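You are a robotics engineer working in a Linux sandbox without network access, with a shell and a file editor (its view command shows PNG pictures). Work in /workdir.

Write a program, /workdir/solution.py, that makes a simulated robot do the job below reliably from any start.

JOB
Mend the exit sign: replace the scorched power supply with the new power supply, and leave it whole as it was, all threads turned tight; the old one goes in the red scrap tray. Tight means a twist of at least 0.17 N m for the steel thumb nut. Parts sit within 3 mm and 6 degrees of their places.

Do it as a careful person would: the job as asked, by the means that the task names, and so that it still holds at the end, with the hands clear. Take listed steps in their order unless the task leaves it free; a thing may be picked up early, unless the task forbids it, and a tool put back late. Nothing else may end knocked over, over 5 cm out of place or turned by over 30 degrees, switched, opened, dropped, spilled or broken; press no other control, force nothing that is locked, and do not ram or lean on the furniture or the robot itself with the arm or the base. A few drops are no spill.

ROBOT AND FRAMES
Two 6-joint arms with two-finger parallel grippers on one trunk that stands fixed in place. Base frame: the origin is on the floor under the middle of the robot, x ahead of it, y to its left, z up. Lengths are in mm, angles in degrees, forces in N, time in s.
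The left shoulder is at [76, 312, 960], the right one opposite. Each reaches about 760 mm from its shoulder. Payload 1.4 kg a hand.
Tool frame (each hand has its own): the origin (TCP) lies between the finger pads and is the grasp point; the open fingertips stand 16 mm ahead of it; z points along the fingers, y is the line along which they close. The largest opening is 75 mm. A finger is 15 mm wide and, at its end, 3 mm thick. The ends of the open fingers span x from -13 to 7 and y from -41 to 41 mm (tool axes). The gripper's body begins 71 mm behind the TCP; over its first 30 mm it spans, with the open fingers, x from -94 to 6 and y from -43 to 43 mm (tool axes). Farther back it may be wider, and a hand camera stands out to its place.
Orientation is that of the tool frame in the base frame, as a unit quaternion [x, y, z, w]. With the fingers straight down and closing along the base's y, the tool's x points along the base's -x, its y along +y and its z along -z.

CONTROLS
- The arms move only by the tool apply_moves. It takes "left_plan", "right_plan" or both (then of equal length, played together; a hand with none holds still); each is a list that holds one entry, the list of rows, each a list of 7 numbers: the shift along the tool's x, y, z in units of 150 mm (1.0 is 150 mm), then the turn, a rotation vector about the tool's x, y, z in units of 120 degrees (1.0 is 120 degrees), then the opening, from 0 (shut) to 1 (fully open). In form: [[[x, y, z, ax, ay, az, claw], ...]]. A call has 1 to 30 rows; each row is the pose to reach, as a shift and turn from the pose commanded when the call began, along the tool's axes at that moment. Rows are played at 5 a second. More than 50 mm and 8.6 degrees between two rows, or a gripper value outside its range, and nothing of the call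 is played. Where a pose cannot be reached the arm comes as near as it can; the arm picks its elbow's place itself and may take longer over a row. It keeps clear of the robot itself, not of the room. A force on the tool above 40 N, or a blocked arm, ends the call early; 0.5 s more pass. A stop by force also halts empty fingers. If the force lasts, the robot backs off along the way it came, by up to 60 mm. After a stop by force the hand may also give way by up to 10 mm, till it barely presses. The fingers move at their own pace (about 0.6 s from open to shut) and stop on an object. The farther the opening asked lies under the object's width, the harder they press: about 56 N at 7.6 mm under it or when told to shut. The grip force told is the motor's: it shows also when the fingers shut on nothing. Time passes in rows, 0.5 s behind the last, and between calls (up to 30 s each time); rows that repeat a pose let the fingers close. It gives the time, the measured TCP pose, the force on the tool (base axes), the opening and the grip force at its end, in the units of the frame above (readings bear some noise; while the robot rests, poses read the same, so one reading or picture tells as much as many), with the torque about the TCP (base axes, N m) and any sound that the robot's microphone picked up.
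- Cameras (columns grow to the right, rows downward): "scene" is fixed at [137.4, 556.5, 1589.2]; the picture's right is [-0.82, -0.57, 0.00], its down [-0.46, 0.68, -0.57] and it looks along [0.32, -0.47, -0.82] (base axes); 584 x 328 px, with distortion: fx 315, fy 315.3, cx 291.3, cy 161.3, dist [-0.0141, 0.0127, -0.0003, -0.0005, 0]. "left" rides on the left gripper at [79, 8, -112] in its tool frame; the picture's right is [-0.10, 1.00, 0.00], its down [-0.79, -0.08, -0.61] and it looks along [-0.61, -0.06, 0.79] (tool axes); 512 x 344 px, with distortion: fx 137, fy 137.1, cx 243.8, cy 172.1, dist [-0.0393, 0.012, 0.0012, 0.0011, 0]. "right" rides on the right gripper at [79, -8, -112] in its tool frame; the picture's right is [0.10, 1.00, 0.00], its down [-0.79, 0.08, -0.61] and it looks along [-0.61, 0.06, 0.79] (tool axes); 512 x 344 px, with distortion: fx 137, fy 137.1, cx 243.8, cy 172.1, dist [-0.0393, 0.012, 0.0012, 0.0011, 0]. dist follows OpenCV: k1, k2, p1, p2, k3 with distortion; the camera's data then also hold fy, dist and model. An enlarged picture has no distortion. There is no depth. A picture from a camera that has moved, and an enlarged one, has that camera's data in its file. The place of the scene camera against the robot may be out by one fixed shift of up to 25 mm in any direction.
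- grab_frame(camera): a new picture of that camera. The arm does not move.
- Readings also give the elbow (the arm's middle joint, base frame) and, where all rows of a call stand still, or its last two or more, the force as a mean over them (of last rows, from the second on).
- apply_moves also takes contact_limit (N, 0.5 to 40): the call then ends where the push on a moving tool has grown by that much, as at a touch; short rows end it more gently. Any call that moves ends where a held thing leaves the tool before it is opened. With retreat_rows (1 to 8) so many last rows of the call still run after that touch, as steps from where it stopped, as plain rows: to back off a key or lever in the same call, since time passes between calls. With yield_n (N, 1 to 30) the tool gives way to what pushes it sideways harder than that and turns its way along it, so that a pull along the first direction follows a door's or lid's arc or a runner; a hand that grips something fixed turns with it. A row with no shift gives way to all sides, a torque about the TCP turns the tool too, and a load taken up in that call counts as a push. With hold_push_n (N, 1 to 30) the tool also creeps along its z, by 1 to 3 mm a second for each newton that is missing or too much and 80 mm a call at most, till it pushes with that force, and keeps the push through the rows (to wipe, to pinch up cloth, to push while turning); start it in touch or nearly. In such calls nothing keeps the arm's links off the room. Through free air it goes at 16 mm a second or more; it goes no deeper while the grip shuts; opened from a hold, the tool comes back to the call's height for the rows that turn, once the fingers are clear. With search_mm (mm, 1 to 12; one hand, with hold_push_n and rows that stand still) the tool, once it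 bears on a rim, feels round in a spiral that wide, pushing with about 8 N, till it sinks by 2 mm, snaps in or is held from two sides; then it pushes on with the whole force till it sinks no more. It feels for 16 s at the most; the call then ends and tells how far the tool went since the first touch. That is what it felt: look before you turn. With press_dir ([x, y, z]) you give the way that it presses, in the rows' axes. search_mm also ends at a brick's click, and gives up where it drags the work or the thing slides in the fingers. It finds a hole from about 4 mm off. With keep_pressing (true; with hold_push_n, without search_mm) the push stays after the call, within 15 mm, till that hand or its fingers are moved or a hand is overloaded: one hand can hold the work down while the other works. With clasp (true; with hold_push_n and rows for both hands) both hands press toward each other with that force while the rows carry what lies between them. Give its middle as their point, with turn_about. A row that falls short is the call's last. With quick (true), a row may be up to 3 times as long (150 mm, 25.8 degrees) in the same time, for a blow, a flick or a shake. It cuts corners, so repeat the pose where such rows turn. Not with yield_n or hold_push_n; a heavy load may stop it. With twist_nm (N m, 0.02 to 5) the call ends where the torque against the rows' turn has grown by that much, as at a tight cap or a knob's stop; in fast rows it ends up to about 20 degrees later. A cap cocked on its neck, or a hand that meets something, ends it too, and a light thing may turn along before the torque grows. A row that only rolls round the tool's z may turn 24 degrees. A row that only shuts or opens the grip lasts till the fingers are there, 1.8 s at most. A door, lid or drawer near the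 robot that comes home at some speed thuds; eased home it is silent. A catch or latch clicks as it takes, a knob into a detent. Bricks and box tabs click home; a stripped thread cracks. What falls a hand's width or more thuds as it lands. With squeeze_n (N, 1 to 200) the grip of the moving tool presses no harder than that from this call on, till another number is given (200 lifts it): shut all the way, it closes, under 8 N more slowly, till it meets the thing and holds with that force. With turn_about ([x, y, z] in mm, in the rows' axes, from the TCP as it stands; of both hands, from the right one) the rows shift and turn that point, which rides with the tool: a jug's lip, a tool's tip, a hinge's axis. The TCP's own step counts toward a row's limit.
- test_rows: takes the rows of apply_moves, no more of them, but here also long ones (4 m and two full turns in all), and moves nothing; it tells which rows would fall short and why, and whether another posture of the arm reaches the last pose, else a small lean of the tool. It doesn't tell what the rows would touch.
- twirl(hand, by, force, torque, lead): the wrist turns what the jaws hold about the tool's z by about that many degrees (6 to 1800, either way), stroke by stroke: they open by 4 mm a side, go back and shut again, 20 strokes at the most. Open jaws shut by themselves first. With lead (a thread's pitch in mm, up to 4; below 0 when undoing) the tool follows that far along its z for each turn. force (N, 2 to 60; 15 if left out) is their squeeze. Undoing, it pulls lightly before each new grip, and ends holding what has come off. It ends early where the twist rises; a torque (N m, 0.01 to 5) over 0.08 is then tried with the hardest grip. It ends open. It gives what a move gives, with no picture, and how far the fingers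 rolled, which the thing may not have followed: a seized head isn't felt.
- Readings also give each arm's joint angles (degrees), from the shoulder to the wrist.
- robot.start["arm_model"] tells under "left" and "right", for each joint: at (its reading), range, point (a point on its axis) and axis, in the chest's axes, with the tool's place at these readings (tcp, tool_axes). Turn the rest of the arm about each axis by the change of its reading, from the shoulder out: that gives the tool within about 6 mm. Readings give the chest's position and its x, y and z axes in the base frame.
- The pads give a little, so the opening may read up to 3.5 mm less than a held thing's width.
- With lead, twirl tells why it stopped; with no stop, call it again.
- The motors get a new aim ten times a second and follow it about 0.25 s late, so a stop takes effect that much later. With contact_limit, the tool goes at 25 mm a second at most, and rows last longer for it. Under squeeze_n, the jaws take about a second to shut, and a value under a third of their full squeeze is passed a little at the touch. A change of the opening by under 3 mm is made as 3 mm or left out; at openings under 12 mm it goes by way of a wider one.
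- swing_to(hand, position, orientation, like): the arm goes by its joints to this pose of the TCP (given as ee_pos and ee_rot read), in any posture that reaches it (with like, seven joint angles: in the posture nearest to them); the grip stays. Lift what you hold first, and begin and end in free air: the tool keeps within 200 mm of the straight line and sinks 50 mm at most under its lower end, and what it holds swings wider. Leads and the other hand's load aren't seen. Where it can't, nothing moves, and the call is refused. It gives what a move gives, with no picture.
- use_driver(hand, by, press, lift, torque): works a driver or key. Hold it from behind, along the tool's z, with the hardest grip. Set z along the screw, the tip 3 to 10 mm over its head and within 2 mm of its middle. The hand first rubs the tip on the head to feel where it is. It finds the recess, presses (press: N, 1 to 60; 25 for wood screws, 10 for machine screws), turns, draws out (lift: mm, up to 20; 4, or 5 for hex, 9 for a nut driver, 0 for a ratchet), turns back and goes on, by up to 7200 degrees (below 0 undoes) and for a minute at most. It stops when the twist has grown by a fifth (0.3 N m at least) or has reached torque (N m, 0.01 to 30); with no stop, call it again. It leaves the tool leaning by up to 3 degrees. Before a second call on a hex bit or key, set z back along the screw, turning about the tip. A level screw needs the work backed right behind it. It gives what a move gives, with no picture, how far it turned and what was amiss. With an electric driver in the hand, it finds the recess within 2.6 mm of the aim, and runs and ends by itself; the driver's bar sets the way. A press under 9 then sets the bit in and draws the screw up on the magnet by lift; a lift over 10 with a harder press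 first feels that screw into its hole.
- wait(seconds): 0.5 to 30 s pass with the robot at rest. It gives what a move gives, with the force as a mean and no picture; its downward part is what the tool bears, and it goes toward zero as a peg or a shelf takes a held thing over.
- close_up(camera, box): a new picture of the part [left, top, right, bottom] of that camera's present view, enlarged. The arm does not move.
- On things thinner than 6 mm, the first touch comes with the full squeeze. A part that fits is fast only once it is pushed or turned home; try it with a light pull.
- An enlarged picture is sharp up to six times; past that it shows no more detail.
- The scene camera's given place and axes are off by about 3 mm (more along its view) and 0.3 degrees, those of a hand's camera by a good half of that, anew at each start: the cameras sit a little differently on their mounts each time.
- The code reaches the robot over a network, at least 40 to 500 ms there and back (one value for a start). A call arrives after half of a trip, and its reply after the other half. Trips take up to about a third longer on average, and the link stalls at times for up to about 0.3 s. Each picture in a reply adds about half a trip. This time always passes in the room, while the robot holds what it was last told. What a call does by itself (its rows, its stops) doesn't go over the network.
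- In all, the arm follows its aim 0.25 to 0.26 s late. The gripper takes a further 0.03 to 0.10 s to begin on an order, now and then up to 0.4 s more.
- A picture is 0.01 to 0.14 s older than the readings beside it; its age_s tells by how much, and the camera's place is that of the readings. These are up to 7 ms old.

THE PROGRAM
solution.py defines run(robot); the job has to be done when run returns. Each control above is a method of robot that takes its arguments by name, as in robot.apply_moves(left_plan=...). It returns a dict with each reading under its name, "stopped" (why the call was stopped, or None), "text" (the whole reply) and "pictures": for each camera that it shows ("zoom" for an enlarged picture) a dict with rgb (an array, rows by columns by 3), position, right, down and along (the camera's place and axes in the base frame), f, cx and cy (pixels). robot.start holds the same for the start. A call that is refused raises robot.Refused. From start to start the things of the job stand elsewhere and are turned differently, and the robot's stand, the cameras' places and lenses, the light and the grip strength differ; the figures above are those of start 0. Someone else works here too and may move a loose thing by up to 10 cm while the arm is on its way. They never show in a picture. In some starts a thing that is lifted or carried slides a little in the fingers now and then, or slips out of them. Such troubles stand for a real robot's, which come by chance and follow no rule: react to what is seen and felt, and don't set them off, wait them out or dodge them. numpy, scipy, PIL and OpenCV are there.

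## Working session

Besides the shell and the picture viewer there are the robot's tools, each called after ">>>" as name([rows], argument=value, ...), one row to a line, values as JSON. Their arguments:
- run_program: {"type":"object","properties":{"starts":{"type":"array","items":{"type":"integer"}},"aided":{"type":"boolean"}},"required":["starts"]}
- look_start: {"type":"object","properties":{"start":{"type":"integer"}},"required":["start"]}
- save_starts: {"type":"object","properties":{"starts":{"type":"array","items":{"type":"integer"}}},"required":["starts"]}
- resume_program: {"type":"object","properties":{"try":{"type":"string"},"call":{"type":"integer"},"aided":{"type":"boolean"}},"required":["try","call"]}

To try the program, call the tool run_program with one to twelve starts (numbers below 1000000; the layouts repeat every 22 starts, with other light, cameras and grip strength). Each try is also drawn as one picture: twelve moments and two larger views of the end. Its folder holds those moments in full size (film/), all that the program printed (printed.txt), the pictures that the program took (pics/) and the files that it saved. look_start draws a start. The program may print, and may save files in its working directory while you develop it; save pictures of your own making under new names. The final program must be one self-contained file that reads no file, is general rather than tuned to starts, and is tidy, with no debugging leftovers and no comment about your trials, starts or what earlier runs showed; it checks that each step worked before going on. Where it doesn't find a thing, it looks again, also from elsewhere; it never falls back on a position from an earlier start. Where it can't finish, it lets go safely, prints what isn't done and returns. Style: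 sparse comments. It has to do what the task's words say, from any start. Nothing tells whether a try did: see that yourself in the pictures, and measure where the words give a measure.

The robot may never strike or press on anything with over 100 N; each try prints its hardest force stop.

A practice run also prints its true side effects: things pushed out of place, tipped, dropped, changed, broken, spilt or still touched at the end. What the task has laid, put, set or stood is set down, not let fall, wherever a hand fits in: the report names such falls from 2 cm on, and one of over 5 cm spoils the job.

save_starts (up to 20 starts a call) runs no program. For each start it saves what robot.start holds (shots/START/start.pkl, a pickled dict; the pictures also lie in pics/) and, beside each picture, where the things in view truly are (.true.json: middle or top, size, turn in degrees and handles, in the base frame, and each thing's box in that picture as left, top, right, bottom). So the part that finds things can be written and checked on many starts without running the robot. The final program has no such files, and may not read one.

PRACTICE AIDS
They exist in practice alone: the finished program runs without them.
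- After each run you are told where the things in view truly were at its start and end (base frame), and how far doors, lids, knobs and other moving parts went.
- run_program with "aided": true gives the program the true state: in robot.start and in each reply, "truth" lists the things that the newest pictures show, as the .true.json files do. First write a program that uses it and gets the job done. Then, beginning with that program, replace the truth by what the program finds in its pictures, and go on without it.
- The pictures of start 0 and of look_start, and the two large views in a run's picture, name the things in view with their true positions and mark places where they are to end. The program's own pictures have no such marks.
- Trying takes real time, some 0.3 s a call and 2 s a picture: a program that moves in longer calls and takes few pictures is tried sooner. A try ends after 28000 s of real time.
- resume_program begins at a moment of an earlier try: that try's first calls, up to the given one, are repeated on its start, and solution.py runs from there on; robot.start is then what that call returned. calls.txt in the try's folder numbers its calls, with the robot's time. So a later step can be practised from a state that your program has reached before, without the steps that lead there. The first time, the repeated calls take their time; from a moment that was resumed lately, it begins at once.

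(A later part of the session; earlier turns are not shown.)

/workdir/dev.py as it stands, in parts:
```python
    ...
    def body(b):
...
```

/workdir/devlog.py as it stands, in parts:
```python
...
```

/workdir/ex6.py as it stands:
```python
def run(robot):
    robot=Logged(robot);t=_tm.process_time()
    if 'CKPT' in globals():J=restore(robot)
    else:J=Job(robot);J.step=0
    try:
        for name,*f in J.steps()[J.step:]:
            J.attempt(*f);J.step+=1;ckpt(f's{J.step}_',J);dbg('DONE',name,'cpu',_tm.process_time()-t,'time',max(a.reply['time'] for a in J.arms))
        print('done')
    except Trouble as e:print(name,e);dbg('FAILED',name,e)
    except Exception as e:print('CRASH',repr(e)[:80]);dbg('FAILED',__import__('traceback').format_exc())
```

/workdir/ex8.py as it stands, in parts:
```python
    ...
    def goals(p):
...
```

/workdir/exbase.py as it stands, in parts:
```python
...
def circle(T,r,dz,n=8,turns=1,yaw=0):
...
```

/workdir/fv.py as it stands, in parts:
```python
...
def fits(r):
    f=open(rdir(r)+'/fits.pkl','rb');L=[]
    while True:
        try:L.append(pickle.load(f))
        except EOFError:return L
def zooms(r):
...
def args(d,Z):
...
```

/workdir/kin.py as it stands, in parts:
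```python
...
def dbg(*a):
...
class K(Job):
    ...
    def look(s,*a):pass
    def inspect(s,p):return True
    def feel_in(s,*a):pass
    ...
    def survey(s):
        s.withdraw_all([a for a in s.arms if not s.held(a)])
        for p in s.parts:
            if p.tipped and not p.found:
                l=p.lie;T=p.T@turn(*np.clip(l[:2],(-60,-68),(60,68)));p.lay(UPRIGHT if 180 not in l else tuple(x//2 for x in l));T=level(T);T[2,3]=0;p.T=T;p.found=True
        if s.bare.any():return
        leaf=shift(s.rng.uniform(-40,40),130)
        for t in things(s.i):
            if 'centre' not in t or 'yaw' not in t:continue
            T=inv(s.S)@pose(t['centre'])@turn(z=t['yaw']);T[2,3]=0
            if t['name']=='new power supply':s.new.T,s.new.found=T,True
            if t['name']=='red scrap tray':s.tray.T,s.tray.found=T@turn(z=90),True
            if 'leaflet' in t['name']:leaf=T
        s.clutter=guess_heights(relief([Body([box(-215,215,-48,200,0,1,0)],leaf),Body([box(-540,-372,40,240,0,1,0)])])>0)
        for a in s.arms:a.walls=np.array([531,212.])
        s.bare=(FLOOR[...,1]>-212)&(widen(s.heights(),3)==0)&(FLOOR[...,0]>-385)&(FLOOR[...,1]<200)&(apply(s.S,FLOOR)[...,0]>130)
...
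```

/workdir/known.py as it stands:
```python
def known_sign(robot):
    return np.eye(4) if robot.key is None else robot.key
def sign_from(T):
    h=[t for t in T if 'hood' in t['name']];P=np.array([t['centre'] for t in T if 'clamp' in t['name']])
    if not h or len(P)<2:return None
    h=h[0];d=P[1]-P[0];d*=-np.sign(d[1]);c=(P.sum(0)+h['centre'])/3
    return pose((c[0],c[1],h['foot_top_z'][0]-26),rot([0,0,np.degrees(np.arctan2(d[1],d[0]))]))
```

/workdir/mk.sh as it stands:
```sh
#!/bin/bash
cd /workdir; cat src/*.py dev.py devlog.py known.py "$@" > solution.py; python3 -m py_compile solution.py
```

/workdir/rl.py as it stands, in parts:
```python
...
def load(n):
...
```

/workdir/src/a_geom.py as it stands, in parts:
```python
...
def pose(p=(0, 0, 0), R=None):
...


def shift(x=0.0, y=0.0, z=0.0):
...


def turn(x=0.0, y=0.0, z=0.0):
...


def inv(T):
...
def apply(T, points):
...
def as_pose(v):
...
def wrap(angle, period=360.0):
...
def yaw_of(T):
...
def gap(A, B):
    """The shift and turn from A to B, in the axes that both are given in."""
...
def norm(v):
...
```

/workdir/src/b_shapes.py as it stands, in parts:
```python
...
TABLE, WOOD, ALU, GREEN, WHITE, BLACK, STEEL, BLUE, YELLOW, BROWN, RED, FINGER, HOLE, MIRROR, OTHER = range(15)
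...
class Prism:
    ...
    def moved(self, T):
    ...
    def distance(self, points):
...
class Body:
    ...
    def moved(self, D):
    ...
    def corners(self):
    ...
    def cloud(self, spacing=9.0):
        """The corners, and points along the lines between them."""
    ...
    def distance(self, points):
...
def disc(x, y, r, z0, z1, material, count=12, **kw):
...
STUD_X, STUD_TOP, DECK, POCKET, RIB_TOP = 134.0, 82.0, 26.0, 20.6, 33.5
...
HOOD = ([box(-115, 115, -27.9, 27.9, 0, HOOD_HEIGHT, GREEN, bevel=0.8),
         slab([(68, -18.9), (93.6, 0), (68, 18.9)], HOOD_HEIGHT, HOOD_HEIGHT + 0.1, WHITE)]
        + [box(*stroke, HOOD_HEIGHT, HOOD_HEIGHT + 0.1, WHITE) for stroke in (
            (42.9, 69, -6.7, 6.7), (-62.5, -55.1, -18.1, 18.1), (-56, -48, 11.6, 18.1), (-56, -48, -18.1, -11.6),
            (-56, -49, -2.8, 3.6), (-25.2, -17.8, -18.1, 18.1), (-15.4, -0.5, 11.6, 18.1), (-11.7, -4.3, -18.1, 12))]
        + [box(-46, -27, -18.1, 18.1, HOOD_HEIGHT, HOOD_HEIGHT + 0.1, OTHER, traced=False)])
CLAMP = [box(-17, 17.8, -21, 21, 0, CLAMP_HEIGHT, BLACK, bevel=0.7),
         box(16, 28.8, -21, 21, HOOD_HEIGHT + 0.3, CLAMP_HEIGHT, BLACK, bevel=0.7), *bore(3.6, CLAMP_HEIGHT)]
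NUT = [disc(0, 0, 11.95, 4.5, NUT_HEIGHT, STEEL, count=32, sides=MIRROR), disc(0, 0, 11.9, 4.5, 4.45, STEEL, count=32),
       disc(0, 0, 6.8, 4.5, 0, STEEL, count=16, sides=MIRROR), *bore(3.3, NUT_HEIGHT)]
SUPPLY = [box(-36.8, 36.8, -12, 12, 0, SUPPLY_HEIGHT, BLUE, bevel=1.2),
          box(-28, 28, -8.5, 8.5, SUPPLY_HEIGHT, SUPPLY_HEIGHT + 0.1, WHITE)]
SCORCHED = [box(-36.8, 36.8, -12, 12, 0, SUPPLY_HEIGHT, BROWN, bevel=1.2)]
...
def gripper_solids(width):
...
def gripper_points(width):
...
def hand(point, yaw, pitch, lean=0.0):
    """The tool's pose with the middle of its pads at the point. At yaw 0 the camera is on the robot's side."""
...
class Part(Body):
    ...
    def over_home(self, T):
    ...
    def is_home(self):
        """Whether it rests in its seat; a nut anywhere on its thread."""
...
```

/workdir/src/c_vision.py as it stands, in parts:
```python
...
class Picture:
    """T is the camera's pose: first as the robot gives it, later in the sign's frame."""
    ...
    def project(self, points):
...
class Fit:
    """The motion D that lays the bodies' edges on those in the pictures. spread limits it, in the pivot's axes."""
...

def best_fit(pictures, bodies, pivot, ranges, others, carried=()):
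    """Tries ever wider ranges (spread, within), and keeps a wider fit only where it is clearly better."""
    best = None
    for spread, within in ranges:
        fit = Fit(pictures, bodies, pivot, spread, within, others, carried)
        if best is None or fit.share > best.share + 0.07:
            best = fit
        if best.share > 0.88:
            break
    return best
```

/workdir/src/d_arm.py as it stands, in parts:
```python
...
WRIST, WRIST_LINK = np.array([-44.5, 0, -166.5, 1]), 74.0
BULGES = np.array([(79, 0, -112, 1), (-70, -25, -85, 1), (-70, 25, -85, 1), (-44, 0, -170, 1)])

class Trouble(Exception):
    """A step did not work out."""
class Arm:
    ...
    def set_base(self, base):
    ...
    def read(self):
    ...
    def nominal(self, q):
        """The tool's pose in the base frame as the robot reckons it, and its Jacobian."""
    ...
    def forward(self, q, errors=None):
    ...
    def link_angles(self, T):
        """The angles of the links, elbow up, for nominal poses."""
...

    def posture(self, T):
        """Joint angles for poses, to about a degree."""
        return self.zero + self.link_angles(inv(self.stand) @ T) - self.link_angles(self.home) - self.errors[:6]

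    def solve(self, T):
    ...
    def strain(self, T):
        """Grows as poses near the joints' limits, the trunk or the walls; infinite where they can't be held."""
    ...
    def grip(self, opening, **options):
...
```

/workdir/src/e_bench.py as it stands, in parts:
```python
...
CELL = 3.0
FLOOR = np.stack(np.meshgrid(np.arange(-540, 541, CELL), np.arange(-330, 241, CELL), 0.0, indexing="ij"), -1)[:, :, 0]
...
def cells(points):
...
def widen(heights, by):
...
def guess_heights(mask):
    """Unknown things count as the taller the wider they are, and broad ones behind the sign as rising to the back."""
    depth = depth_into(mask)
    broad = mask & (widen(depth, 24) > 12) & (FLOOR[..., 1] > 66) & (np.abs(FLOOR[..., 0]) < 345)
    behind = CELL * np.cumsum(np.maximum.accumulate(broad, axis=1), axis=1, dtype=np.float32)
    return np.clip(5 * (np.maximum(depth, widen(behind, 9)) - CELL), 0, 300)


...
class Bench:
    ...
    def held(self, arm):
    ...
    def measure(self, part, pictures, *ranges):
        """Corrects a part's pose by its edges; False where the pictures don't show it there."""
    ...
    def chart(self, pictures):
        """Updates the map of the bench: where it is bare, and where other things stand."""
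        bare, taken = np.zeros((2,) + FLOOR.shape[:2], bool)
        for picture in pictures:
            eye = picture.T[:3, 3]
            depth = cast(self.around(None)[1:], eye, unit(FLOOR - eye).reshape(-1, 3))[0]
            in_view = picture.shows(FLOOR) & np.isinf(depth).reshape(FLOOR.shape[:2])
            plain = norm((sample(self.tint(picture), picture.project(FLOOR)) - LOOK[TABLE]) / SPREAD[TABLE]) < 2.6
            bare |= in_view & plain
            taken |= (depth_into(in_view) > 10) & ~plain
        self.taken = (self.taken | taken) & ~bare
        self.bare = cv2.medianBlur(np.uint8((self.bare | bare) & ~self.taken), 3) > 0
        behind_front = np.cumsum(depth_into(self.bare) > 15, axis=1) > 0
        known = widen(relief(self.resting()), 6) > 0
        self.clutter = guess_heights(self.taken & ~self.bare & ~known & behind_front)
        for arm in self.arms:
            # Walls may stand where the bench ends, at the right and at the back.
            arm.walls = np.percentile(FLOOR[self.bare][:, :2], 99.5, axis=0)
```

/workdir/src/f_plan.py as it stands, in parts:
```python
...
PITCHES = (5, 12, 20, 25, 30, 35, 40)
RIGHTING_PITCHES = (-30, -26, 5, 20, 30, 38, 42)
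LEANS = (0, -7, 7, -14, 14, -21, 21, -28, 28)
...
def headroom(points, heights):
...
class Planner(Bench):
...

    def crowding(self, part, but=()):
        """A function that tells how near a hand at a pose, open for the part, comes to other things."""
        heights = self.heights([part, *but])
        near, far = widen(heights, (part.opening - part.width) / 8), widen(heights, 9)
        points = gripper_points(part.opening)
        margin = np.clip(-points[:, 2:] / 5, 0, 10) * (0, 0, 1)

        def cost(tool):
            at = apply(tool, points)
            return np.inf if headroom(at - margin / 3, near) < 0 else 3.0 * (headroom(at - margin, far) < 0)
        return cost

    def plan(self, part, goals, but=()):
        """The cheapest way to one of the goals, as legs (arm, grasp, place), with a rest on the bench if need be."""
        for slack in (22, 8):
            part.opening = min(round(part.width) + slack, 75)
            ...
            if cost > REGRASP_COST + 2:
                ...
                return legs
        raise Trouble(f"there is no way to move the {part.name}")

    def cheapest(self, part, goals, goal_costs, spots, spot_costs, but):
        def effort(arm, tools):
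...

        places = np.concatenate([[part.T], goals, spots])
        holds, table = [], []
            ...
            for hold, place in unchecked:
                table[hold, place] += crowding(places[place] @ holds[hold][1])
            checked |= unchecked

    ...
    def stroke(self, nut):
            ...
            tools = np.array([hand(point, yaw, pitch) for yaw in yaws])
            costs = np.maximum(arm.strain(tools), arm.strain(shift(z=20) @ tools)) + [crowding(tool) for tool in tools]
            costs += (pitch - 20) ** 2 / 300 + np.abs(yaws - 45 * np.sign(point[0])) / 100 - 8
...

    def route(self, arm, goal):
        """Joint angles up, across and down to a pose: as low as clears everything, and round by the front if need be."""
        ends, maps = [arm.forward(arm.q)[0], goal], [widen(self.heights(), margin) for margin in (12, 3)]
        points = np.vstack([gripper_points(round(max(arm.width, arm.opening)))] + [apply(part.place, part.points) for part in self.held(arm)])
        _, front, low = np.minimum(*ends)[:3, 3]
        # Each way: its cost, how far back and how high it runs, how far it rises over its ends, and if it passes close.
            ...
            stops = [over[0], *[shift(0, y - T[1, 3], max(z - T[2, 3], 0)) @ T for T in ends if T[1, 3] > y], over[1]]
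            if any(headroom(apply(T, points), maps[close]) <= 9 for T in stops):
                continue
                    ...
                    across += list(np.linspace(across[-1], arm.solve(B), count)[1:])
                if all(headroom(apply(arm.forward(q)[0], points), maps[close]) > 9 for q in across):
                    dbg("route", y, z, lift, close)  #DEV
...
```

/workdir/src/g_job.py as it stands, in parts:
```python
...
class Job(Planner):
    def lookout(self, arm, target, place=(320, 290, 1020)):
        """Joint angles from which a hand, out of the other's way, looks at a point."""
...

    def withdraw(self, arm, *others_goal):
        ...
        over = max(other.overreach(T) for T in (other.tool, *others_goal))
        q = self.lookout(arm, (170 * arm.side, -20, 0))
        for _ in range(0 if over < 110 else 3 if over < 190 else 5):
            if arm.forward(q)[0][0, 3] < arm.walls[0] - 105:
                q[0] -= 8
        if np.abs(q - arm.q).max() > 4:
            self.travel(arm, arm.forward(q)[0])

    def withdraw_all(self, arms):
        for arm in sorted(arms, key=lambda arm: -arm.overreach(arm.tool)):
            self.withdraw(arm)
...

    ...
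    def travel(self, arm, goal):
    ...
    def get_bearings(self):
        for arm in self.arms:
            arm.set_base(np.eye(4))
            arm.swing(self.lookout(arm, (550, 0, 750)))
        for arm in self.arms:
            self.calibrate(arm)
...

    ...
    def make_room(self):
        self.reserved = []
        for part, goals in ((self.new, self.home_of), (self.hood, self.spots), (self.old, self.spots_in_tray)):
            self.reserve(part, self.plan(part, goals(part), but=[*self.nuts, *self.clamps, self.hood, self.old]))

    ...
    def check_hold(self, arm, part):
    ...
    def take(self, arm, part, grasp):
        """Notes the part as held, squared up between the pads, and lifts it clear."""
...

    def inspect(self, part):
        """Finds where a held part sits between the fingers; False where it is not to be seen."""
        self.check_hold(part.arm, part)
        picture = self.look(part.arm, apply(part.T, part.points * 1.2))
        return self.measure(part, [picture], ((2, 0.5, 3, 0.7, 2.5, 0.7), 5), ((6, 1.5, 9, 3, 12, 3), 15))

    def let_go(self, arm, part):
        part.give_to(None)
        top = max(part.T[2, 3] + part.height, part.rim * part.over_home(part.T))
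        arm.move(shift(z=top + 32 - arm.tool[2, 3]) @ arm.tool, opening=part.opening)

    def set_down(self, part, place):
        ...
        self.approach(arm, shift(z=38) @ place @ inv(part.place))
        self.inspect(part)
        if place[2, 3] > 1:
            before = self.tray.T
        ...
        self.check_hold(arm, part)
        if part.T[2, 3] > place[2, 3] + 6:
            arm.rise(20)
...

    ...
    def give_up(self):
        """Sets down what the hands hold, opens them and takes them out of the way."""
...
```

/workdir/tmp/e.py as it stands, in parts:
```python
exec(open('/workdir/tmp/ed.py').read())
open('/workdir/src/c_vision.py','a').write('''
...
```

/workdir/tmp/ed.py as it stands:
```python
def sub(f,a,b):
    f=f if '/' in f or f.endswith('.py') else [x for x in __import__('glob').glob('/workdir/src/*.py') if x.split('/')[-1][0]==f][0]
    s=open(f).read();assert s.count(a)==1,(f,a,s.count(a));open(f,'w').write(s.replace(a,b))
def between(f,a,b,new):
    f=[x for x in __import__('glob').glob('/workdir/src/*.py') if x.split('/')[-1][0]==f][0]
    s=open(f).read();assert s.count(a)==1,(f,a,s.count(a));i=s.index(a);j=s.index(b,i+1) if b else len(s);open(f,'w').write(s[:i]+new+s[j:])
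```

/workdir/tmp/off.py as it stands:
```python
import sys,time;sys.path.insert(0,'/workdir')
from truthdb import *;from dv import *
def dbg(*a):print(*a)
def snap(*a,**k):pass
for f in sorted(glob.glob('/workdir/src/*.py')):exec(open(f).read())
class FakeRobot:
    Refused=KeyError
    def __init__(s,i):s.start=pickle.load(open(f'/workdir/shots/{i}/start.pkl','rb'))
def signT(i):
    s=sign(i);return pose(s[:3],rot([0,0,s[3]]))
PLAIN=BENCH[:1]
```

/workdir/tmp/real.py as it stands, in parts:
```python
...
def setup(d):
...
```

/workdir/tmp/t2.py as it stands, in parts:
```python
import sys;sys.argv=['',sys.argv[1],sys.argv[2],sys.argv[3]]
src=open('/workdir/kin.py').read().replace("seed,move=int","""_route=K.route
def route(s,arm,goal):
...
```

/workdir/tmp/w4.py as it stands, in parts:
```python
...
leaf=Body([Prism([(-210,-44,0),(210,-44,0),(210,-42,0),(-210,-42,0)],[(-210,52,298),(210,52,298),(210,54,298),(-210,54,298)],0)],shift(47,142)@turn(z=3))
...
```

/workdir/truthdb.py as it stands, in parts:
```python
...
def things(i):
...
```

View /workdir/tmp/m1.png

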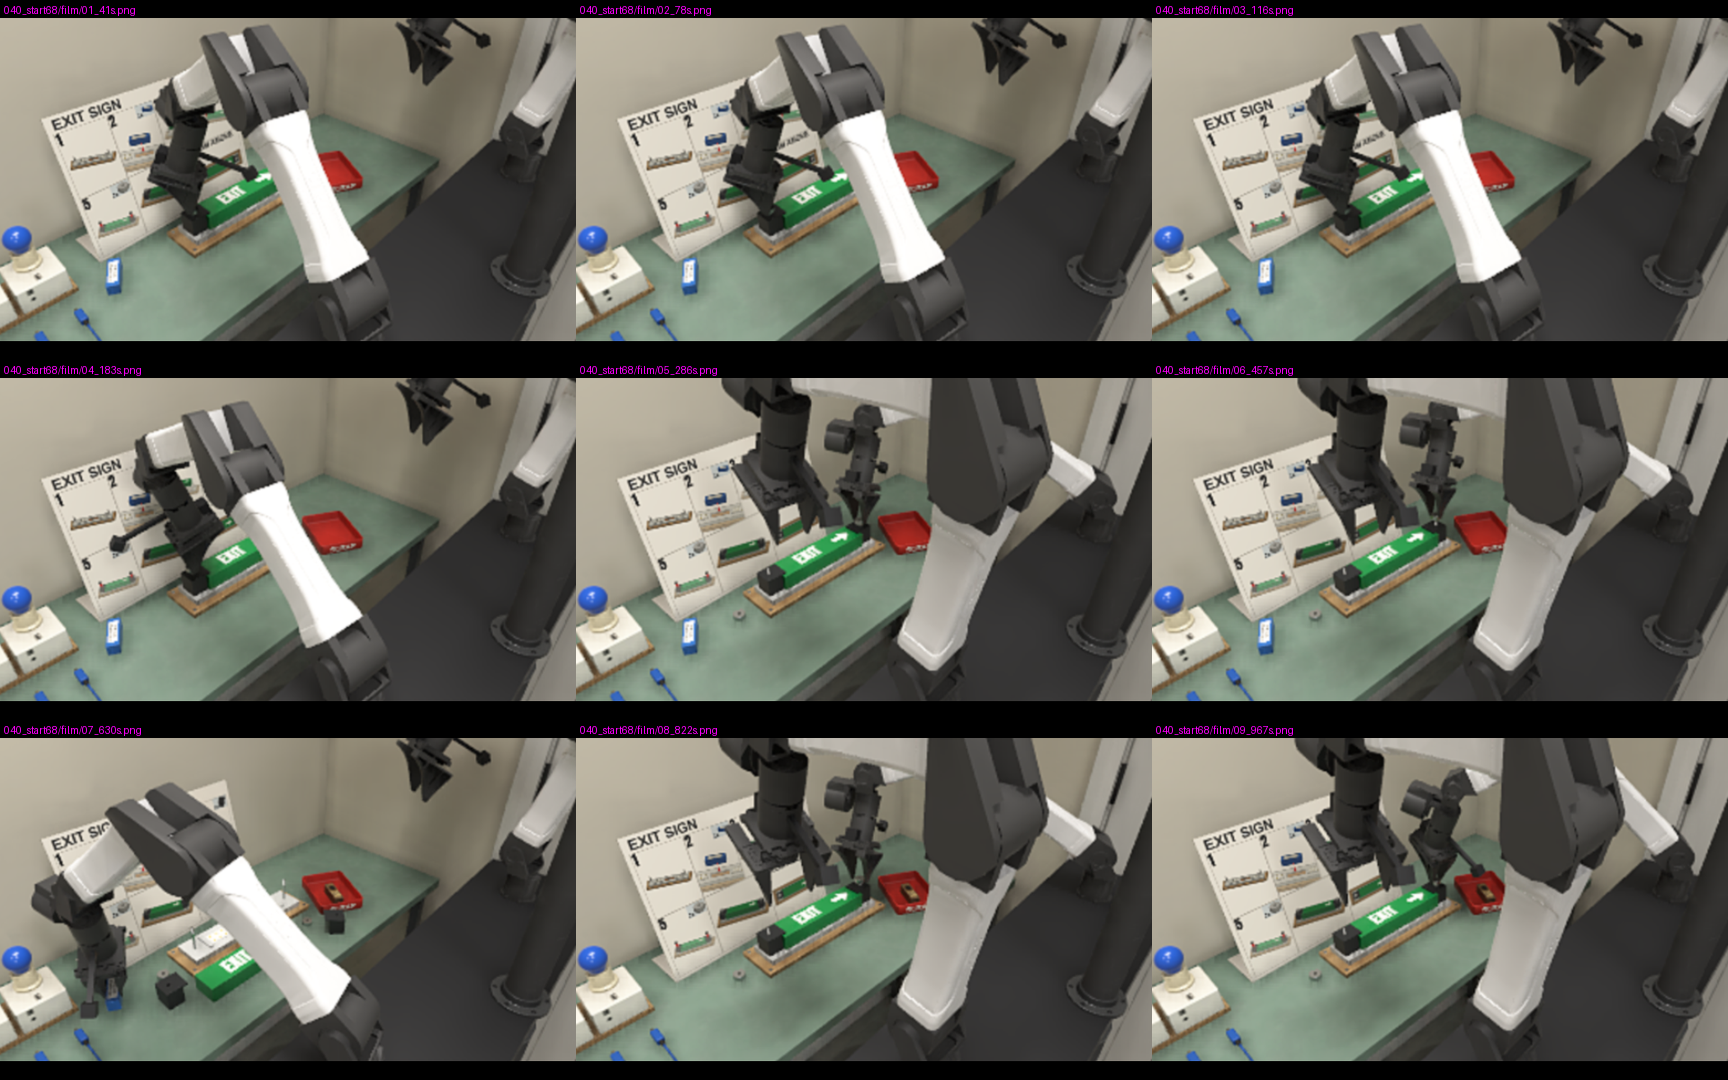

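```bash
cd /workdir && cat > tmp/e1.py <<'E'
exec(open('/workdir/tmp/ed.py').read())
sub('d','''BULGES = ''','''WRIST_MOTOR = Body([disc(0, 0, 30, 38, 96, FINGER, count=8)], turn(y=-90)).cloud(14)
BULGES = ''')
sub('d','''    def posture(self, T):''','''    def hull(self, T, points):
        """Where points that ride with the tool lie at a pose, and those of the wrist's motor, which does not roll with it."""
        roll = self.link_angles(inv(self.stand) @ T)[5] * self.side
        return apply(T, np.vstack([points, apply(pose(WRIST[:3]) @ turn(z=-roll), WRIST_MOTOR)]))

    def posture(self, T):''')
E
python3 tmp/e1.py; cat > tmp/w5.py <<'E'
exec(open('/workdir/tmp/real.py').read())
ims=[]
for i,k in((2,1),(7,1),(12,1),(0,0),(6,0),(1,1)):
    J=Job(FakeRobot(i));a=J.arms[k];p=Picture(a.robot.start['pictures']['scene'])
    im=cv2.resize(p.rgb[...,::-1].astype(np.uint8),None,fx=3,fy=3,interpolation=2);im=(255*(im/255.)**.6).astype(np.uint8)
    uv=p.project(a.hull(a.read(),Body(gripper_solids(75)).corners()))*3+1
    for u in uv:cv2.circle(im,tuple(u.round().astype(int).tolist()),1,(0,255,255),-1)
    c=np.clip(uv.mean(0).astype(int),200,np.array(im.shape[1::-1])-200);ims.append(im[c[1]-200:c[1]+200,c[0]-200:c[0]+200])
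cv2.imwrite('tmp/m1.png',np.vstack([np.hstack(ims[:3]),np.hstack(ims[3:])]))
E
python3 tmp/w5.py
```

```text
(no output)
```

View /workdir/tmp/m1.png

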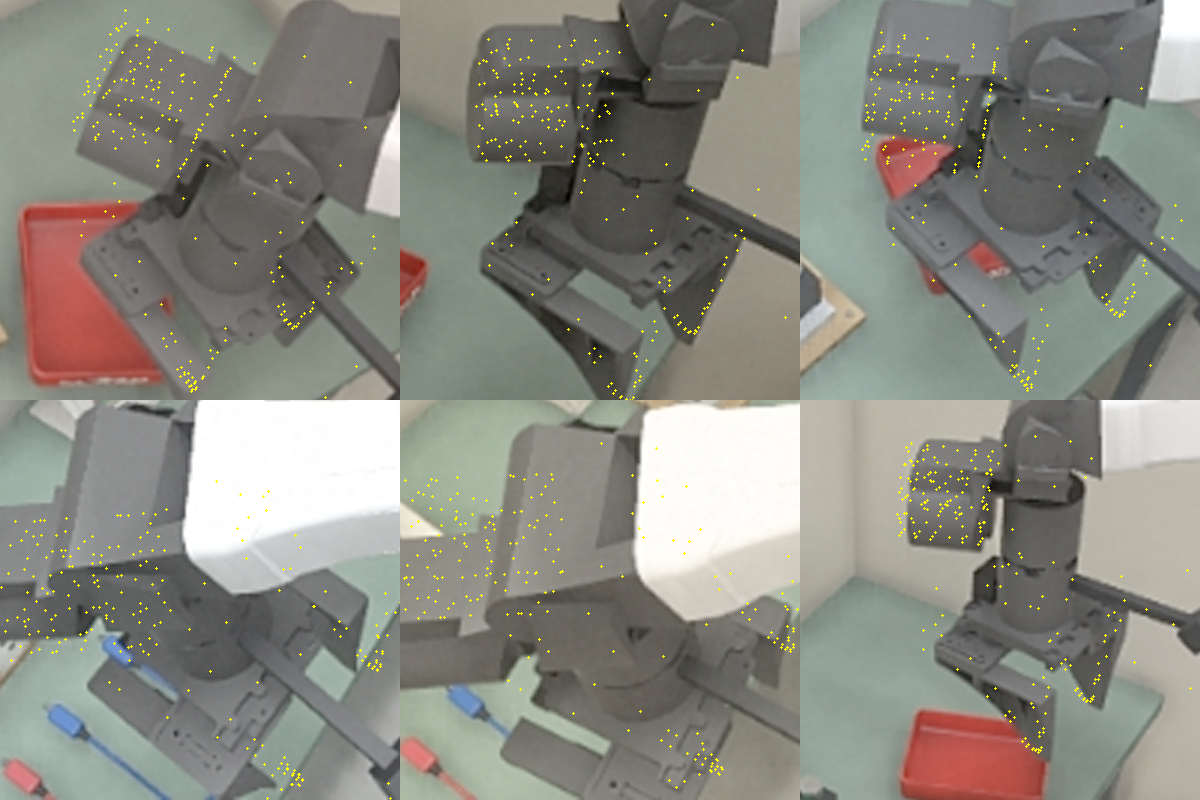

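```bash
cd /workdir && cat > tmp/e1.py <<'E'
exec(open('/workdir/tmp/ed.py').read())
sub('d','disc(0, 0, 30, 38, 96, FINGER','disc(0, 0, 32, 38, 98, FINGER')
sub('e','''    return np.clip(5 * (np.maximum(depth, widen(behind, 9)) - CELL), 0, 300)
''','''    return np.clip(np.maximum(np.minimum(5 * (depth - CELL), 60 + 2 * depth), 3 * widen(behind, 9)), 0, 310)
''')
sub('e','''        for arm in self.arms:
            # Walls may stand where the bench ends, at the right and at the back.
            arm.walls = np.percentile(FLOOR[self.bare][:, :2], 99.5, axis=0)
''','''        # Walls may stand where the bench ends, at the right and at the back.
        walls = np.percentile(FLOOR[self.bare][:, :2], 99.5, axis=0)
        self.clutter[(FLOOR[..., :2] > walls - 6).any(-1)] = 1000
        for arm in self.arms:
            arm.walls = walls
''')
between('f','    def crowding','    def plan','''    def crowding(self, part, but=()):
        """A function that tells how near an arm's hand at a pose, open for the part, comes to other things."""
        heights = self.heights([part, *but])
        near, far = widen(heights, (part.opening - part.width) / 8), widen(heights, 9)
        points = gripper_points(part.opening)
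        margin = np.r_[np.clip(-points[:, 2] / 5, 0, 10), np.full(len(WRIST_MOTOR), 10)][:, None] * (0, 0, 1)

        def cost(arm, tool):
            at = arm.hull(tool, points)
            return np.inf if headroom(at - margin / 3, near) < 0 else 3.0 * (headroom(at - margin, far) < 0)
        return cost

''')
between('f','        places = np.concatenate([[part.T], goals, spots])','        while True:','''        places, crowding = np.concatenate([[part.T], goals, spots]), self.crowding(part, but)
        holds, table = [], []
        yaws, pitches = range(0, 360, 30) if part.round else (-90, 90), RIGHTING_PITCHES if part.tipped else PITCHES
        for arm, yaw, pitch, (k, along) in itertools.product(self.arms, yaws, pitches, enumerate(part.grip_places)):
            # A part may be picked with the hand leaning sideways, but is not seated from such a grip.
            grasps = np.array([turn(z=yaw) @ hand((0, -along, part.grip_height), 0, pitch, lean) for lean in LEANS])
            picks = effort(arm, part.T @ grasps) + np.abs(LEANS) * (3 if part.is_home() else 1.5)
            picks += [crowding(arm, tool) if np.isfinite(pick) else 0 for pick, tool in zip(picks, part.T @ grasps)]
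            for lean in {0, picks.argmin()}:
                grasp = grasps[lean]
                mistrust = sum(5 * np.exp(-norm(gap(failed, grasp)) / 40) for one, failed in self.failed_holds if one is arm)
                holds.append((arm, grasp))
                table.append(effort(arm, places @ grasp) + (pitch - 20) ** 2 / 150 + k / 2 + abs(LEANS[lean]) + mistrust)
                if lean and any(part.over_home(goal) for goal in goals[:1]):
                    table[-1][1:1 + len(goals)] = np.inf
        table, checked = np.array(table), set()
        if part.arm:
            holds.append((part.arm, inv(part.place)))
            table = np.vstack([table, effort(part.arm, places @ inv(part.place))])
            table[:-1, 0], table[-1, 0] = np.inf, 0
            checked.add((len(holds) - 1, 0))
''')
sub('f','crowding(places[place] @ holds[hold][1])','crowding(holds[hold][0], places[place] @ holds[hold][1])')
sub('f','[crowding(tool) for tool in tools]','[crowding(arm, tool) for tool in tools]')
sub('f','''        raise Trouble(f"there is no way''','''        self.reserved = []
        raise Trouble(f"there is no way''')
sub('f','''        ends, maps = [arm.forward(arm.q)[0], goal], [widen(self.heights(), margin) for margin in (12, 3)]
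        points = np.vstack([gripper_points(round(max(arm.width, arm.opening)))] + [apply(part.place, part.points) for part in self.held(arm)])
''','''        ends, wide = [arm.forward(arm.q)[0], goal], widen(self.heights(), 12)
        maps = wide, np.maximum(np.minimum(wide, STUD_TOP + 3), self.clutter)
        loads = [apply(part.place, part.points) for part in self.held(arm)]
        points = np.vstack([gripper_points(round(max(arm.width, arm.opening))), *loads])
''')
sub('f','headroom(apply(T, points), maps[close]) <= 9','headroom(arm.hull(T, points), maps[close]) <= 9')
sub('f','headroom(apply(arm.forward(q)[0], points), maps[close]) > 9','headroom(arm.hull(arm.forward(q)[0], points), maps[close]) > 9')
between('c','def best_fit',None,'''def best_fit(pictures, bodies, pivot, ranges, others, carried=()):
    """Tries ever wider ranges (spread, within, and a motion to begin with), and keeps a later fit if clearly better."""
    best = None
    for spread, within, *begin in ranges:
        D = begin[0] if begin else np.eye(4)
        fit = Fit(pictures, [body.moved(D) for body in bodies], pivot, spread, within, others, carried)
        fit.D = fit.D @ D
        if best is None or fit.share > best.share + 0.07:
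            best = fit
        if best.share > (0.78 if begin else 0.88):
            break
    return best
''')
between('g','    def inspect','    def let_go','''    def inspect(self, part):
        """Finds where a held part sits between the fingers, in which it may have slid or swung; False if it isn't seen."""
        self.check_hold(part.arm, part)
        picture = self.look(part.arm, apply(part.T, part.points * 1.2))
        pads = part.arm.tool @ shift(z=10)
        slid = [((3, 1, 4, 1, 5, 1), 6, pads @ turn(y=swing) @ inv(pads) @ shift(z=-drop))
                for swing in (0, 10, -10) for drop in (0, 5, 10, 15) if drop < part.height - part.grip_height + 5]
        return self.measure(part, [picture], ((2, 0.5, 3, 0.7, 2.5, 0.7), 5), ((6, 1.5, 9, 3, 12, 3), 15), *slid[1:])

''')
sub('g','''        self.inspect(part)
        if place[2, 3] > 1:''','''        seen = self.inspect(part)
        if place[2, 3] > 1:''')
sub('g','place[2, 3] + 6:','place[2, 3] + (6 if seen else 22):')
sub('/workdir/ex6.py',"dbg('FAILED',name,e)","dbg('FAILED',name,e);J.give_up()")
sub('/workdir/kin.py','''        for a in s.arms:a.walls''','''        D=[d for d in sorted(glob.glob('runs/0[3-9]*')) if int(d.split('start')[1])%22==s.i and glob.glob(d+'/chart_[12]?_*')]
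        if D:
            im=cv2.imread(sorted(glob.glob(D[-1]+'/chart_[12]?_*'))[0])[::-1].transpose(1,0,2)
            s.clutter=guess_heights((widen(np.float32(im[...,2]>0),3)>0)&(im[...,1]==0)&(FLOOR[...,0]<520))
        s.clutter[(FLOOR[...,:2]>(525,206)).any(-1)]=1000
        for a in s.arms:a.walls''')
E
python3 tmp/e1.py; cat > tmp/w6.py <<'E'
import sys;runs=sys.argv[1:];sys.argv=['x'];__name__='x'
exec(open('/workdir/fv.py').read())
def logfit(a):return 0
dims=dict(HOOD=12.1,CLAMP=10.8,NUT=4,SUPPLY=7.5,SCORCHED=7.5);n=0
for r in runs:
    L=fits(r);Z=zooms(r)
    for k,d in enumerate(L):
        if tuple(d['spread'])!=(2,0.5,3,0.7,2.5,0.7):continue
        b=d['bodies'][0][0];a=args(d,Z);pads=a['pivot'];n+=1
        slid=[((3,1,4,1,5,1),6,pads@turn(y=sw)@inv(pads)@shift(z=-dr)) for sw in(0,10,-10) for dr in(0,5,10,15) if dr<dims.get(b,6)+5]
        R=[((2,0.5,3,0.7,2.5,0.7),5),((6,1.5,9,3,12,3),15)]
        A,B=[best_fit(a['pictures'],a['bodies'],pads,x,a['others']) for x in(R,R+slid[1:])];T=a['bodies'][0].T
        if A.share!=B.share or B.share<.6:print(r,k,b,round(A.share,2),round(B.share,2),B.count,gap(T,B.D@T).round(1))
print(n)
E
python3 tmp/w6.py 40_67 40_62 40_58 40_61 40_64 & python3 tmp/w6.py 40_65 40_66 40_68 40_74 39_60 34_75; wait; cat >> tmp/w4.py <<'E'
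a.take(L[176][3]);o=[]
for row in L[177][2]['left_plan'][0][:14]:
    T=C@as_pose(np.r_[np.array(row[:3])*150,np.array(row[3:6])*120]);q=a.q
    for _ in range(8):at,Jn=a.nominal(q);q=q+np.linalg.solve(Jn,gap(at,T))
    a.q=q;o.append(round(leaf.distance(a.hull(a.forward(q)[0],P)).min()))
print('with motor',o)
E
python3 tmp/w4.py | tail -1
```

```text
40_67 132 HOOD 0.45 0.93 204 [ -3.   -0.4 -13.5  -0.2  -0.8  -0.6]
40_67 136 HOOD 0.32 0.91 209 [ -0.1   7.3 -13.9  11.5   0.5  -0.1]
40_67 140 HOOD 0.26 0.93 193 [ -3.6  -0.5 -21.2   0.    6.6  -0.2]
40_67 144 HOOD 0.1 0.9 219 [  0.2   0.9 -19.7   0.7  -0.   -0.2]
40_62 157 CLAMP 0.49 0.94 71 [  0.8   0.2 -10.3   0.1  -2.2  -0.1]
115
40_74 146 SCORCHED 0.67 0.76 57 [ 2.9 -1.  -3.9 -3.8 -9.7 -0. ]
151
with motor [25, 25, 25, 27, 27, 28, 28, 28, 17, 20, 31, 44, 57, 71]
```

```bash
cd /workdir && (python3 kin.py 1 0 0 1 2 3 4 5 6 7 8 9 10 > tmp/k1.txt 2>&1 & python3 kin.py 1 0 11 12 13 14 15 16 17 18 19 20 21 > tmp/k2.txt 2>&1; wait; cat tmp/k1.txt tmp/k2.txt | cut -c1-220 | sed 's/rows.*cost/cost/; s/zmax [0-9]*//')
```

```text
0 FAILED take off the right thumb nut['take_off', 'unscrew', 'strokes', 'strokes', 'reach', 'approach', 'travel', 'route'] cpu 24 cost 16 legs 5  ["the right hand's way is blocked"]
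1 ok cpu 46 cost 16 legs 17  []
2 FAILED take off the right thumb nut['take_off', 'unscrew', 'strokes', 'strokes', 'reach', 'approach', 'travel', 'route'] cpu 12 cost 7 legs 4  ["the right hand's way is blocked"]
3 ok cpu 33 cost 9 legs 15  []
4 ok cpu 33 cost 4 legs 15  []
5 ok cpu 47 cost 32 legs 17  []
6 ok cpu 38 cost 7 legs 15  []
7 ok cpu 57 cost 15 legs 19  []
8 ok cpu 45 cost 13 legs 17  []
9 ok cpu 35 cost 3 legs 15  []
10 FAILED take off the right thumb nut['take_off', 'unscrew', 'strokes', 'strokes', 'reach', 'approach', 'travel', 'route'] cpu 11 cost 8 legs 4  ["the right hand's way is blocked"]
11 ok cpu 35 cost 3 legs 15  []
12 ok cpu 34 cost 4 legs 15  []
13 ok cpu 30 cost 7 legs 15  []
14 ok cpu 43 cost 12 legs 17  []
15 ok cpu 41 cost 10 legs 17  []
16 ok cpu 35 cost 9 legs 15  []
17 ok cpu 38 cost 16 legs 17  []
18 ok cpu 51 cost 30 legs 19  []
19 ok cpu 54 cost 11 legs 17  []
20 ok cpu 36 cost 9 legs 15  []
21 ok cpu 48 cost 13 legs 17  []
```

```bash
cd /workdir && cat > tmp/w7.py <<'E'
exec(open('/workdir/tmp/real.py').read())
P=gripper_points(75)
for i in range(22):
    J=Job(FakeRobot(i));a=J.arms[1];S=signT(i)
    qs=[a.q,J.lookout(a,(550,0,750))]+[J.lookout(a,(600,y,750),(350,220,1000)) for y in(-300,300,0)]
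    a.set_base(inv(S));qs.append(J.lookout(a,(170,-20,0)))
    print(i,[round(a.hull(a.forward(q)[0],P)[:,0].max()) for q in qs],end='; ')
E
python3 tmp/w7.py; grep -h -A0 "contact_force" runs/040_start68/calls.txt | head -3; python3 - <<'E'
exec(open('/workdir/tmp/off.py').read())
for r in('40_68','40_64','40_66'):print([(l[0],l[3].get('right_contact_force')) for l in load(r)[:14] if l[1]!='close_up'])
E
```

```text
0 [220, 535, 391, 369, 447, 529]; 1 [244, 456, 323, 299, 369, 428]; 2 [283, 541, 387, 367, 452, 532]; 3 [283, 520, 387, 362, 433, 519]; 4 [287, 435, 277, 259, 346, 385]; 5 [544, 404, 249, 230, 315, 336]; 6 [265, 504, 340, 324, 415, 479]; 7 [220, 522, 385, 361, 434, 515]; 8 [204, 462, 316, 295, 374, 435]; 9 [551, 411, 258, 238, 322, 356]; 10 [234, 546, 413, 389, 459, 551]; 11 [217, 432, 294, 270, 344, 396]; 12 [229, 507, 367, 344, 419, 502]; 13 [345, 313, 154, 121, 241, 218]; 14 [236, 517, 376, 353, 429, 506]; 15 [259, 505, 367, 343, 417, 491]; 16 [209, 483, 348, 324, 396, 466]; 17 [330, 300, 148, 109, 228, 203]; 18 [263, 527, 382, 360, 439, 514]; 19 [203, 499, 365, 341, 412, 483]; 20 [231, 519, 352, 337, 431, 499]; 21 [265, 496, 330, 314, 407, 473]; [(0, [-0.1, 0.5, 0.2]), (1, [-0.7, -0.2, 0.4]), (2, [1.6, -0.5, 2.0]), (11, [0.9, -0.5, 0.8]), (12, [-1.9, 0.3, -1.8])]
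[(0, [-0.5, 0.4, -1.1]), (1, [0.1, 1.2, -0.1]), (2, [3.0, 0.5, 2.3]), (11, [1.5, -0.1, 1.5]), (12, [-1.7, -0.8, -0.8])]
[(0, [-1.1, 0.2, 0.2]), (1, [0.5, -0.1, 0.5]), (2, [1.4, 1.9, 0.1]), (11, [-1.9, 0.0, -1.2]), (12, [-1.3, -0.4, -2.2])]
```

```bash
cd /workdir && cat > tmp/e1.py <<'E'
exec(open('/workdir/tmp/ed.py').read())
sub('g','place=(320, 290, 1020)','place=(320, 250, 1020)')
between('g','        q = self.lookout(arm, (170','    def withdraw_all','''        q = self.lookout(arm, (170 * arm.side, -20, 0))
        q[0] -= 0 if over < 70 else 24 if over < 160 else 48
        for _ in range(8):
            if arm.hull(arm.forward(q)[0], gripper_points(75))[:, 0].max() > arm.walls[0] - 22:
                q[0] += 8
        if np.abs(q - arm.q).max() > 4:
            self.travel(arm, arm.forward(q)[0])

''')
E
python3 tmp/e1.py; (python3 kin.py 1 0 0 2 10 > tmp/k1.txt 2>&1;  python3 kin.py 5 1 0 1 2 3 4 5 6 7 8 9  >> tmp/k1.txt 2>&1 & python3 kin.py 5 1 10 11 12 13 14 15 16 17 18 > tmp/k2.txt 2>&1; wait; cat tmp/k1.txt tmp/k2.txt | cut -c1-220 | sed 's/rows.*cost/cost/; s/zmax [0-9]*//')
```

```text
0 ok cpu 56 cost 16 legs 17  []
2 ok cpu 38 cost 7 legs 15  []
10 ok cpu 33 cost 8 legs 15  []
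0 ok cpu 59 cost 28 legs 21  ['moved right end clamp [ 360. -121.] 160 (0, 0, 0)']
1 ok cpu 47 cost 25 legs 19  ['moved new supply [-315.  -46.] -42 (0, 0, 0)']
2 ok cpu 36 cost 8 legs 16  ['moved left end clamp [-295. -117.] -28 (0, 0, 0)']
3 ok cpu 42 cost 12 legs 18  ['moved scorched supply [ 137. -107.] 108 (0, 0, 0)']
4 ok cpu 38 cost 14 legs 16  ['moved new supply [-239. -113.] 120 (0, 0, 0)']
5 ok cpu 45 cost 32 legs 18  ['moved new supply [  63. -111.] -100 (0, 0, 0)']
6 ok cpu 34 cost 7 legs 16  ['moved left thumb nut [-263.    2.] -127 (0, 0, 0)']
7 ok cpu 53 cost 15 legs 20  ['moved right thumb nut [160. -87.] 131 (0, 0, 0)']
8 ok cpu 48 cost 58 legs 19  ['moved left end clamp [-328.  119.] 50 (0, 0, 0)']
9 ok cpu 35 cost 3 legs 16  ['moved hood [ -70. -157.] -1 (0, 0, 0)']
10 ok cpu 39 cost 12 legs 16  ['moved new supply [-291. -165.] -5 (0, 0, 0)']
11 ok cpu 34 cost 3 legs 16  ['moved hood [  38. -157.] -2 (0, 0, 0)']
12 ok cpu 35 cost 8 legs 16  ['moved right end clamp [ 144. -160.] 178 (0, 0, 0)']
13 ok cpu 31 cost 11 legs 16  ['moved hood [352.  32.] -20 (0, 0, 0)']
14 ok cpu 44 cost 12 legs 18  ['moved new supply [-214. -162.] 101 (0, 0, 0)']
15 ok cpu 48 cost 48 legs 19  ['moved right end clamp [379.  43.] 157 (0, 0, 0)']
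16 ok cpu 32 cost 9 legs 16  ['moved left end clamp [-289. -122.] -11 (0, 0, 0)']
17 ok cpu 37 cost 18 legs 19  ['moved new supply [-232. -171.] 101 (0, 0, 0)']
18 ok cpu 52 cost 30 legs 20  ['moved right thumb nut [ 250. -168.] 123 (0, 0, 0)']
```

```bash
cd /workdir && cat > tmp/w8.py <<'E'
exec(open('/workdir/tmp/real.py').read())
rng=np.random.default_rng(0);tot=bad=0
for i in map(int,sys.argv[1:]):
    D=[d for d in sorted(glob.glob('runs/0[3-9]*')) if int(d.split('start')[1])%22==i and glob.glob(d+'/chart_[12]?_*')]
    if not D:continue
    J=setup(D[-1]);J.clutter[(FLOOR[...,:2]>(525,206)).any(-1)]=1000;p=J.new;T0=p.T;but=[*J.nuts,*J.clamps,J.hood];h=widen(J.heights([p,*but]),6);p.opening=32;cr=J.crowding(p,but)
    G=np.array([turn(z=y)@hand((0,-al,p.grip_height),0,pi,le) for y in(-90,90) for pi in PITCHES for al in(0,20) for le in LEANS]);n=0;B=[]
    while n<40:
        d=rng.uniform(-100,100,2);T=shift(*d)@T0@turn(z=rng.uniform(-30,30));P=apply(T,p.points)
        if not(30<norm(d)<100 and h[cells(P)].max()==0 and P[:,1].min()>-210):continue
        n+=1
        if not any(np.isfinite(cr(a,t)) for a in J.arms for t in (T@G)[np.isfinite(a.strain(T@G)+a.strain(shift(z=42)@T@G))]):B.append((*T[:2,3].round().astype(int).tolist(),round(wrap(yaw_of(T),180))))
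    if B:print(i,len(B),B[:4])
E
python3 tmp/w8.py 0 1 2 3 4 5 6 7 8 9 10 & python3 tmp/w8.py 11 12 13 14 15 16 17 18 19 20 21; wait; grep -l "not where it was" runs/0[2-4]*/dbg.txt
```

```text
5 5 [(-274, 145, 29), (-299, 133, 15), (-294, 138, 17), (-281, 148, 10)]
9 2 [(-308, 140, 23), (-312, 158, 38)]
runs/026_start4/dbg.txt
runs/026_start8/dbg.txt
runs/028_start8/dbg.txt
runs/029_start17/dbg.txt
runs/029_start18/dbg.txt
runs/031_start45/dbg.txt
runs/031_start51/dbg.txt
runs/032_start57/dbg.txt
runs/034_start55/dbg.txt
runs/034_start75/dbg.txt
runs/036_start59/dbg.txt
runs/037_start55/dbg.txt
runs/039_start65/dbg.txt
```

```bash
cd /workdir; ./mk.sh ex6.py
```

```text
(no output)
```

>>> run_program(starts=[67,71,62], aided=true)

```text
start 67: the program ran to its end; ended at 1318 s after 411 calls; force stops 0; side effects: none; picture: runs/041_start67/film.png
truly, at the start (base frame, mm): green sign hood middle [512.0, 46.0, 780.0], turned -83.0 degrees; black end clamp middle [497.0, 173.0, 783.0], turned -83.0 degrees; black end clamp middle [527.0, -81.0, 783.0], turned 97.0 degrees; new power supply middle [372.0, 361.0, 748.0], turned -148.0 degrees; steel thumb nut middle [496.0, 179.0, 811.0], turned -83.0 degrees; steel thumb nut middle [528.0, -87.0, 811.0], turned -83.0 degrees; scrap tray top [457.0, -273.0, 740.0], turned -62.0 degrees; blue plug lead middle [342.0, 462.0, 740.0]; red plug lead middle [328.0, 576.0, 740.0]; blue barrel plug middle [424.0, 505.0, 743.0], turned -83.0 degrees; blue barrel plug middle [432.0, 439.0, 743.0], turned -83.0 degrees; red barrel plug middle [419.0, 553.0, 743.0], turned -83.0 degrees; red barrel plug middle [411.0, 619.0, 743.0], turned -83.0 degrees; red scrap tray middle [457.0, -273.0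, 751.0], turned -62.0 degrees; exit sign leaflet middle [658.0, 46.0, 886.0], turned -82.0 degrees
truly, at the end (base frame, mm): green sign hood middle [512.0, 46.0, 780.0], turned -83.0 degrees; black end clamp middle [496.0, 174.0, 783.0], turned -83.0 degrees; black end clamp middle [526.0, -82.0, 783.0], turned 96.0 degrees; new power supply middle [512.0, 46.0, 770.0], turned -83.0 degrees; steel thumb nut middle [496.0, 179.0, 811.0], turned 164.0 degrees; steel thumb nut middle [528.0, -87.0, 811.0], turned -76.0 degrees; scorched power supply middle [454.0, -274.0, 752.0], turned -121.0 degrees; scrap tray top [457.0, -273.0, 740.0], turned -62.0 degrees; red scrap tray middle [457.0, -273.0, 751.0], turned -62.0 degrees; blue plug lead middle [342.0, 462.0, 740.0]; blue barrel plug middle [432.0, 439.0, 743.0], turned -83.0 degrees; blue barrel plug middle [424.0, 505.0, 743.0], turned -83.0 degrees; red barrel plug middle [419.0, 553.0, 743.0], turned -83.0 degrees; red plug lead middle [328.0, 576.0, 740.0]
done

start 71: the program ran to its end; ended at 1337 s after 389 calls; force stops 0; side effects: none; picture: runs/041_start71/film.png
truly, at the start (base frame, mm): green sign hood middle [508.0, -51.0, 788.0], turned -92.0 degrees; black end clamp middle [512.0, 77.0, 791.0], turned -92.0 degrees; black end clamp middle [504.0, -179.0, 791.0], turned 88.0 degrees; new power supply middle [570.0, 222.0, 756.0], turned 94.0 degrees; steel thumb nut middle [512.0, 83.0, 819.0], turned -92.0 degrees; steel thumb nut middle [504.0, -185.0, 819.0], turned -92.0 degrees; scrap tray top [406.0, -345.0, 748.0], turned -120.0 degrees; blue plug lead middle [401.0, 385.0, 747.0]; red plug lead middle [404.0, 500.0, 747.0]; blue barrel plug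 middle [489.0, 415.0, 751.0], turned -92.0 degrees; red barrel plug middle [490.0, 464.0, 751.0], turned -92.0 degrees; blue barrel plug middle [487.0, 349.0, 751.0], turned -92.0 degrees; red scrap tray middle [406.0, -345.0, 759.0], turned -120.0 degrees; red barrel plug middle [492.0, 530.0, 751.0], turned -92.0 degrees
truly, at the end (base frame, mm): green sign hood middle [508.0, -51.0, 788.0], turned -92.0 degrees; black end clamp middle [511.0, 77.0, 791.0], turned -91.0 degrees; black end clamp middle [503.0, -180.0, 791.0], turned 89.0 degrees; new power supply middle [508.0, -51.0, 777.0], turned -92.0 degrees; steel thumb nut middle [512.0, 83.0, 819.0], turned -177.0 degrees; steel thumb nut middle [504.0, -185.0, 819.0], turned -71.0 degrees; scorched power supply middle [404.0, -347.0, 760.0], turned -105.0 degrees; scrap tray top [407.0, -345.0, 748.0], turned -120.0 degrees; red scrap tray middle [407.0, -345.0, 759.0], turned -120.0 degrees; blue plug lead middle [401.0, 385.0, 747.0]; blue barrel plug middle [487.0, 349.0, 751.0], turned -92.0 degrees; blue barrel plug middle [489.0, 415.0, 751.0], turned -92.0 degrees; red plug lead middle [404.0, 500.0, 747.0]; red barrel plug middle [490.0, 464.0, 751.0], turned -92.0 degrees; exit sign leaflet middle [634.0, -60.0, 893.0], turned -91.0 degrees; red barrel plug middle [492.0, 530.0, 751.0], turned -92.0 degrees
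done

start 62: the program ran to its end; ended at 1247 s after 400 calls; force stops 0; side effects: none; picture: runs/041_start62/film.png
truly, at the start (base frame, mm): green sign hood middle [527.0, 92.0, 792.0], turned -88.0 degrees; black end clamp middle [522.0, 220.0, 794.0], turned -88.0 degrees; black end clamp middle [532.0, -35.0, 794.0], turned 92.0 degrees; new power supply middle [608.0, 331.0, 760.0], turned -102.0 degrees; steel thumb nut middle [522.0, 226.0, 822.0], turned -88.0 degrees; steel thumb nut middle [532.0, -41.0, 822.0], turned -88.0 degrees; scrap tray top [492.0, -184.0, 752.0], turned -78.0 degrees; blue plug lead middle [390.0, 520.0, 751.0]; red plug lead middle [386.0, 635.0, 751.0]; blue barrel plug middle [478.0, 490.0, 755.0], turned -88.0 degrees; blue barrel plug middle [475.0, 556.0, 755.0], turned -88.0 degrees; red scrap tray middle [492.0, -184.0, 763.0], turned -78.0 degrees; red barrel plug middle [474.0, 605.0, 755.0], turned -88.0 degrees; red barrel plug middle [471.0, 671.0, 755.0], turned -88.0 degrees; exit sign leaflet middle [671.0, 51.0, 897.0], turned -85.0 degrees
truly, at the end (base frame, mm): green sign hood middle [527.0, 93.0, 792.0], turned -88.0 degrees; black end clamp middle [521.0, 221.0, 794.0], turned -87.0 degrees; black end clamp middle [531.0, -35.0, 794.0], turned 93.0 degrees; new power supply middle [527.0, 92.0, 781.0], turned -88.0 degrees; steel thumb nut middle [522.0, 226.0, 822.0], turned -174.0 degrees; steel thumb nut middle [532.0, -41.0, 822.0], turned 45.0 degrees; scorched power supply middle [492.0, -184.0, 764.0], turned 87.0 degrees; scrap tray top [492.0, -184.0, 752.0], turned -78.0 degrees; red scrap tray middle [492.0, -184.0, 763.0], turned -78.0 degrees; blue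 plug lead middle [390.0, 520.0, 751.0]; blue barrel plug middle [478.0, 490.0, 755.0], turned -88.0 degrees; exit sign leaflet middle [675.0, 50.0, 897.0], turned -86.0 degrees; blue barrel plug middle [475.0, 556.0, 755.0], turned -88.0 degrees
done
```

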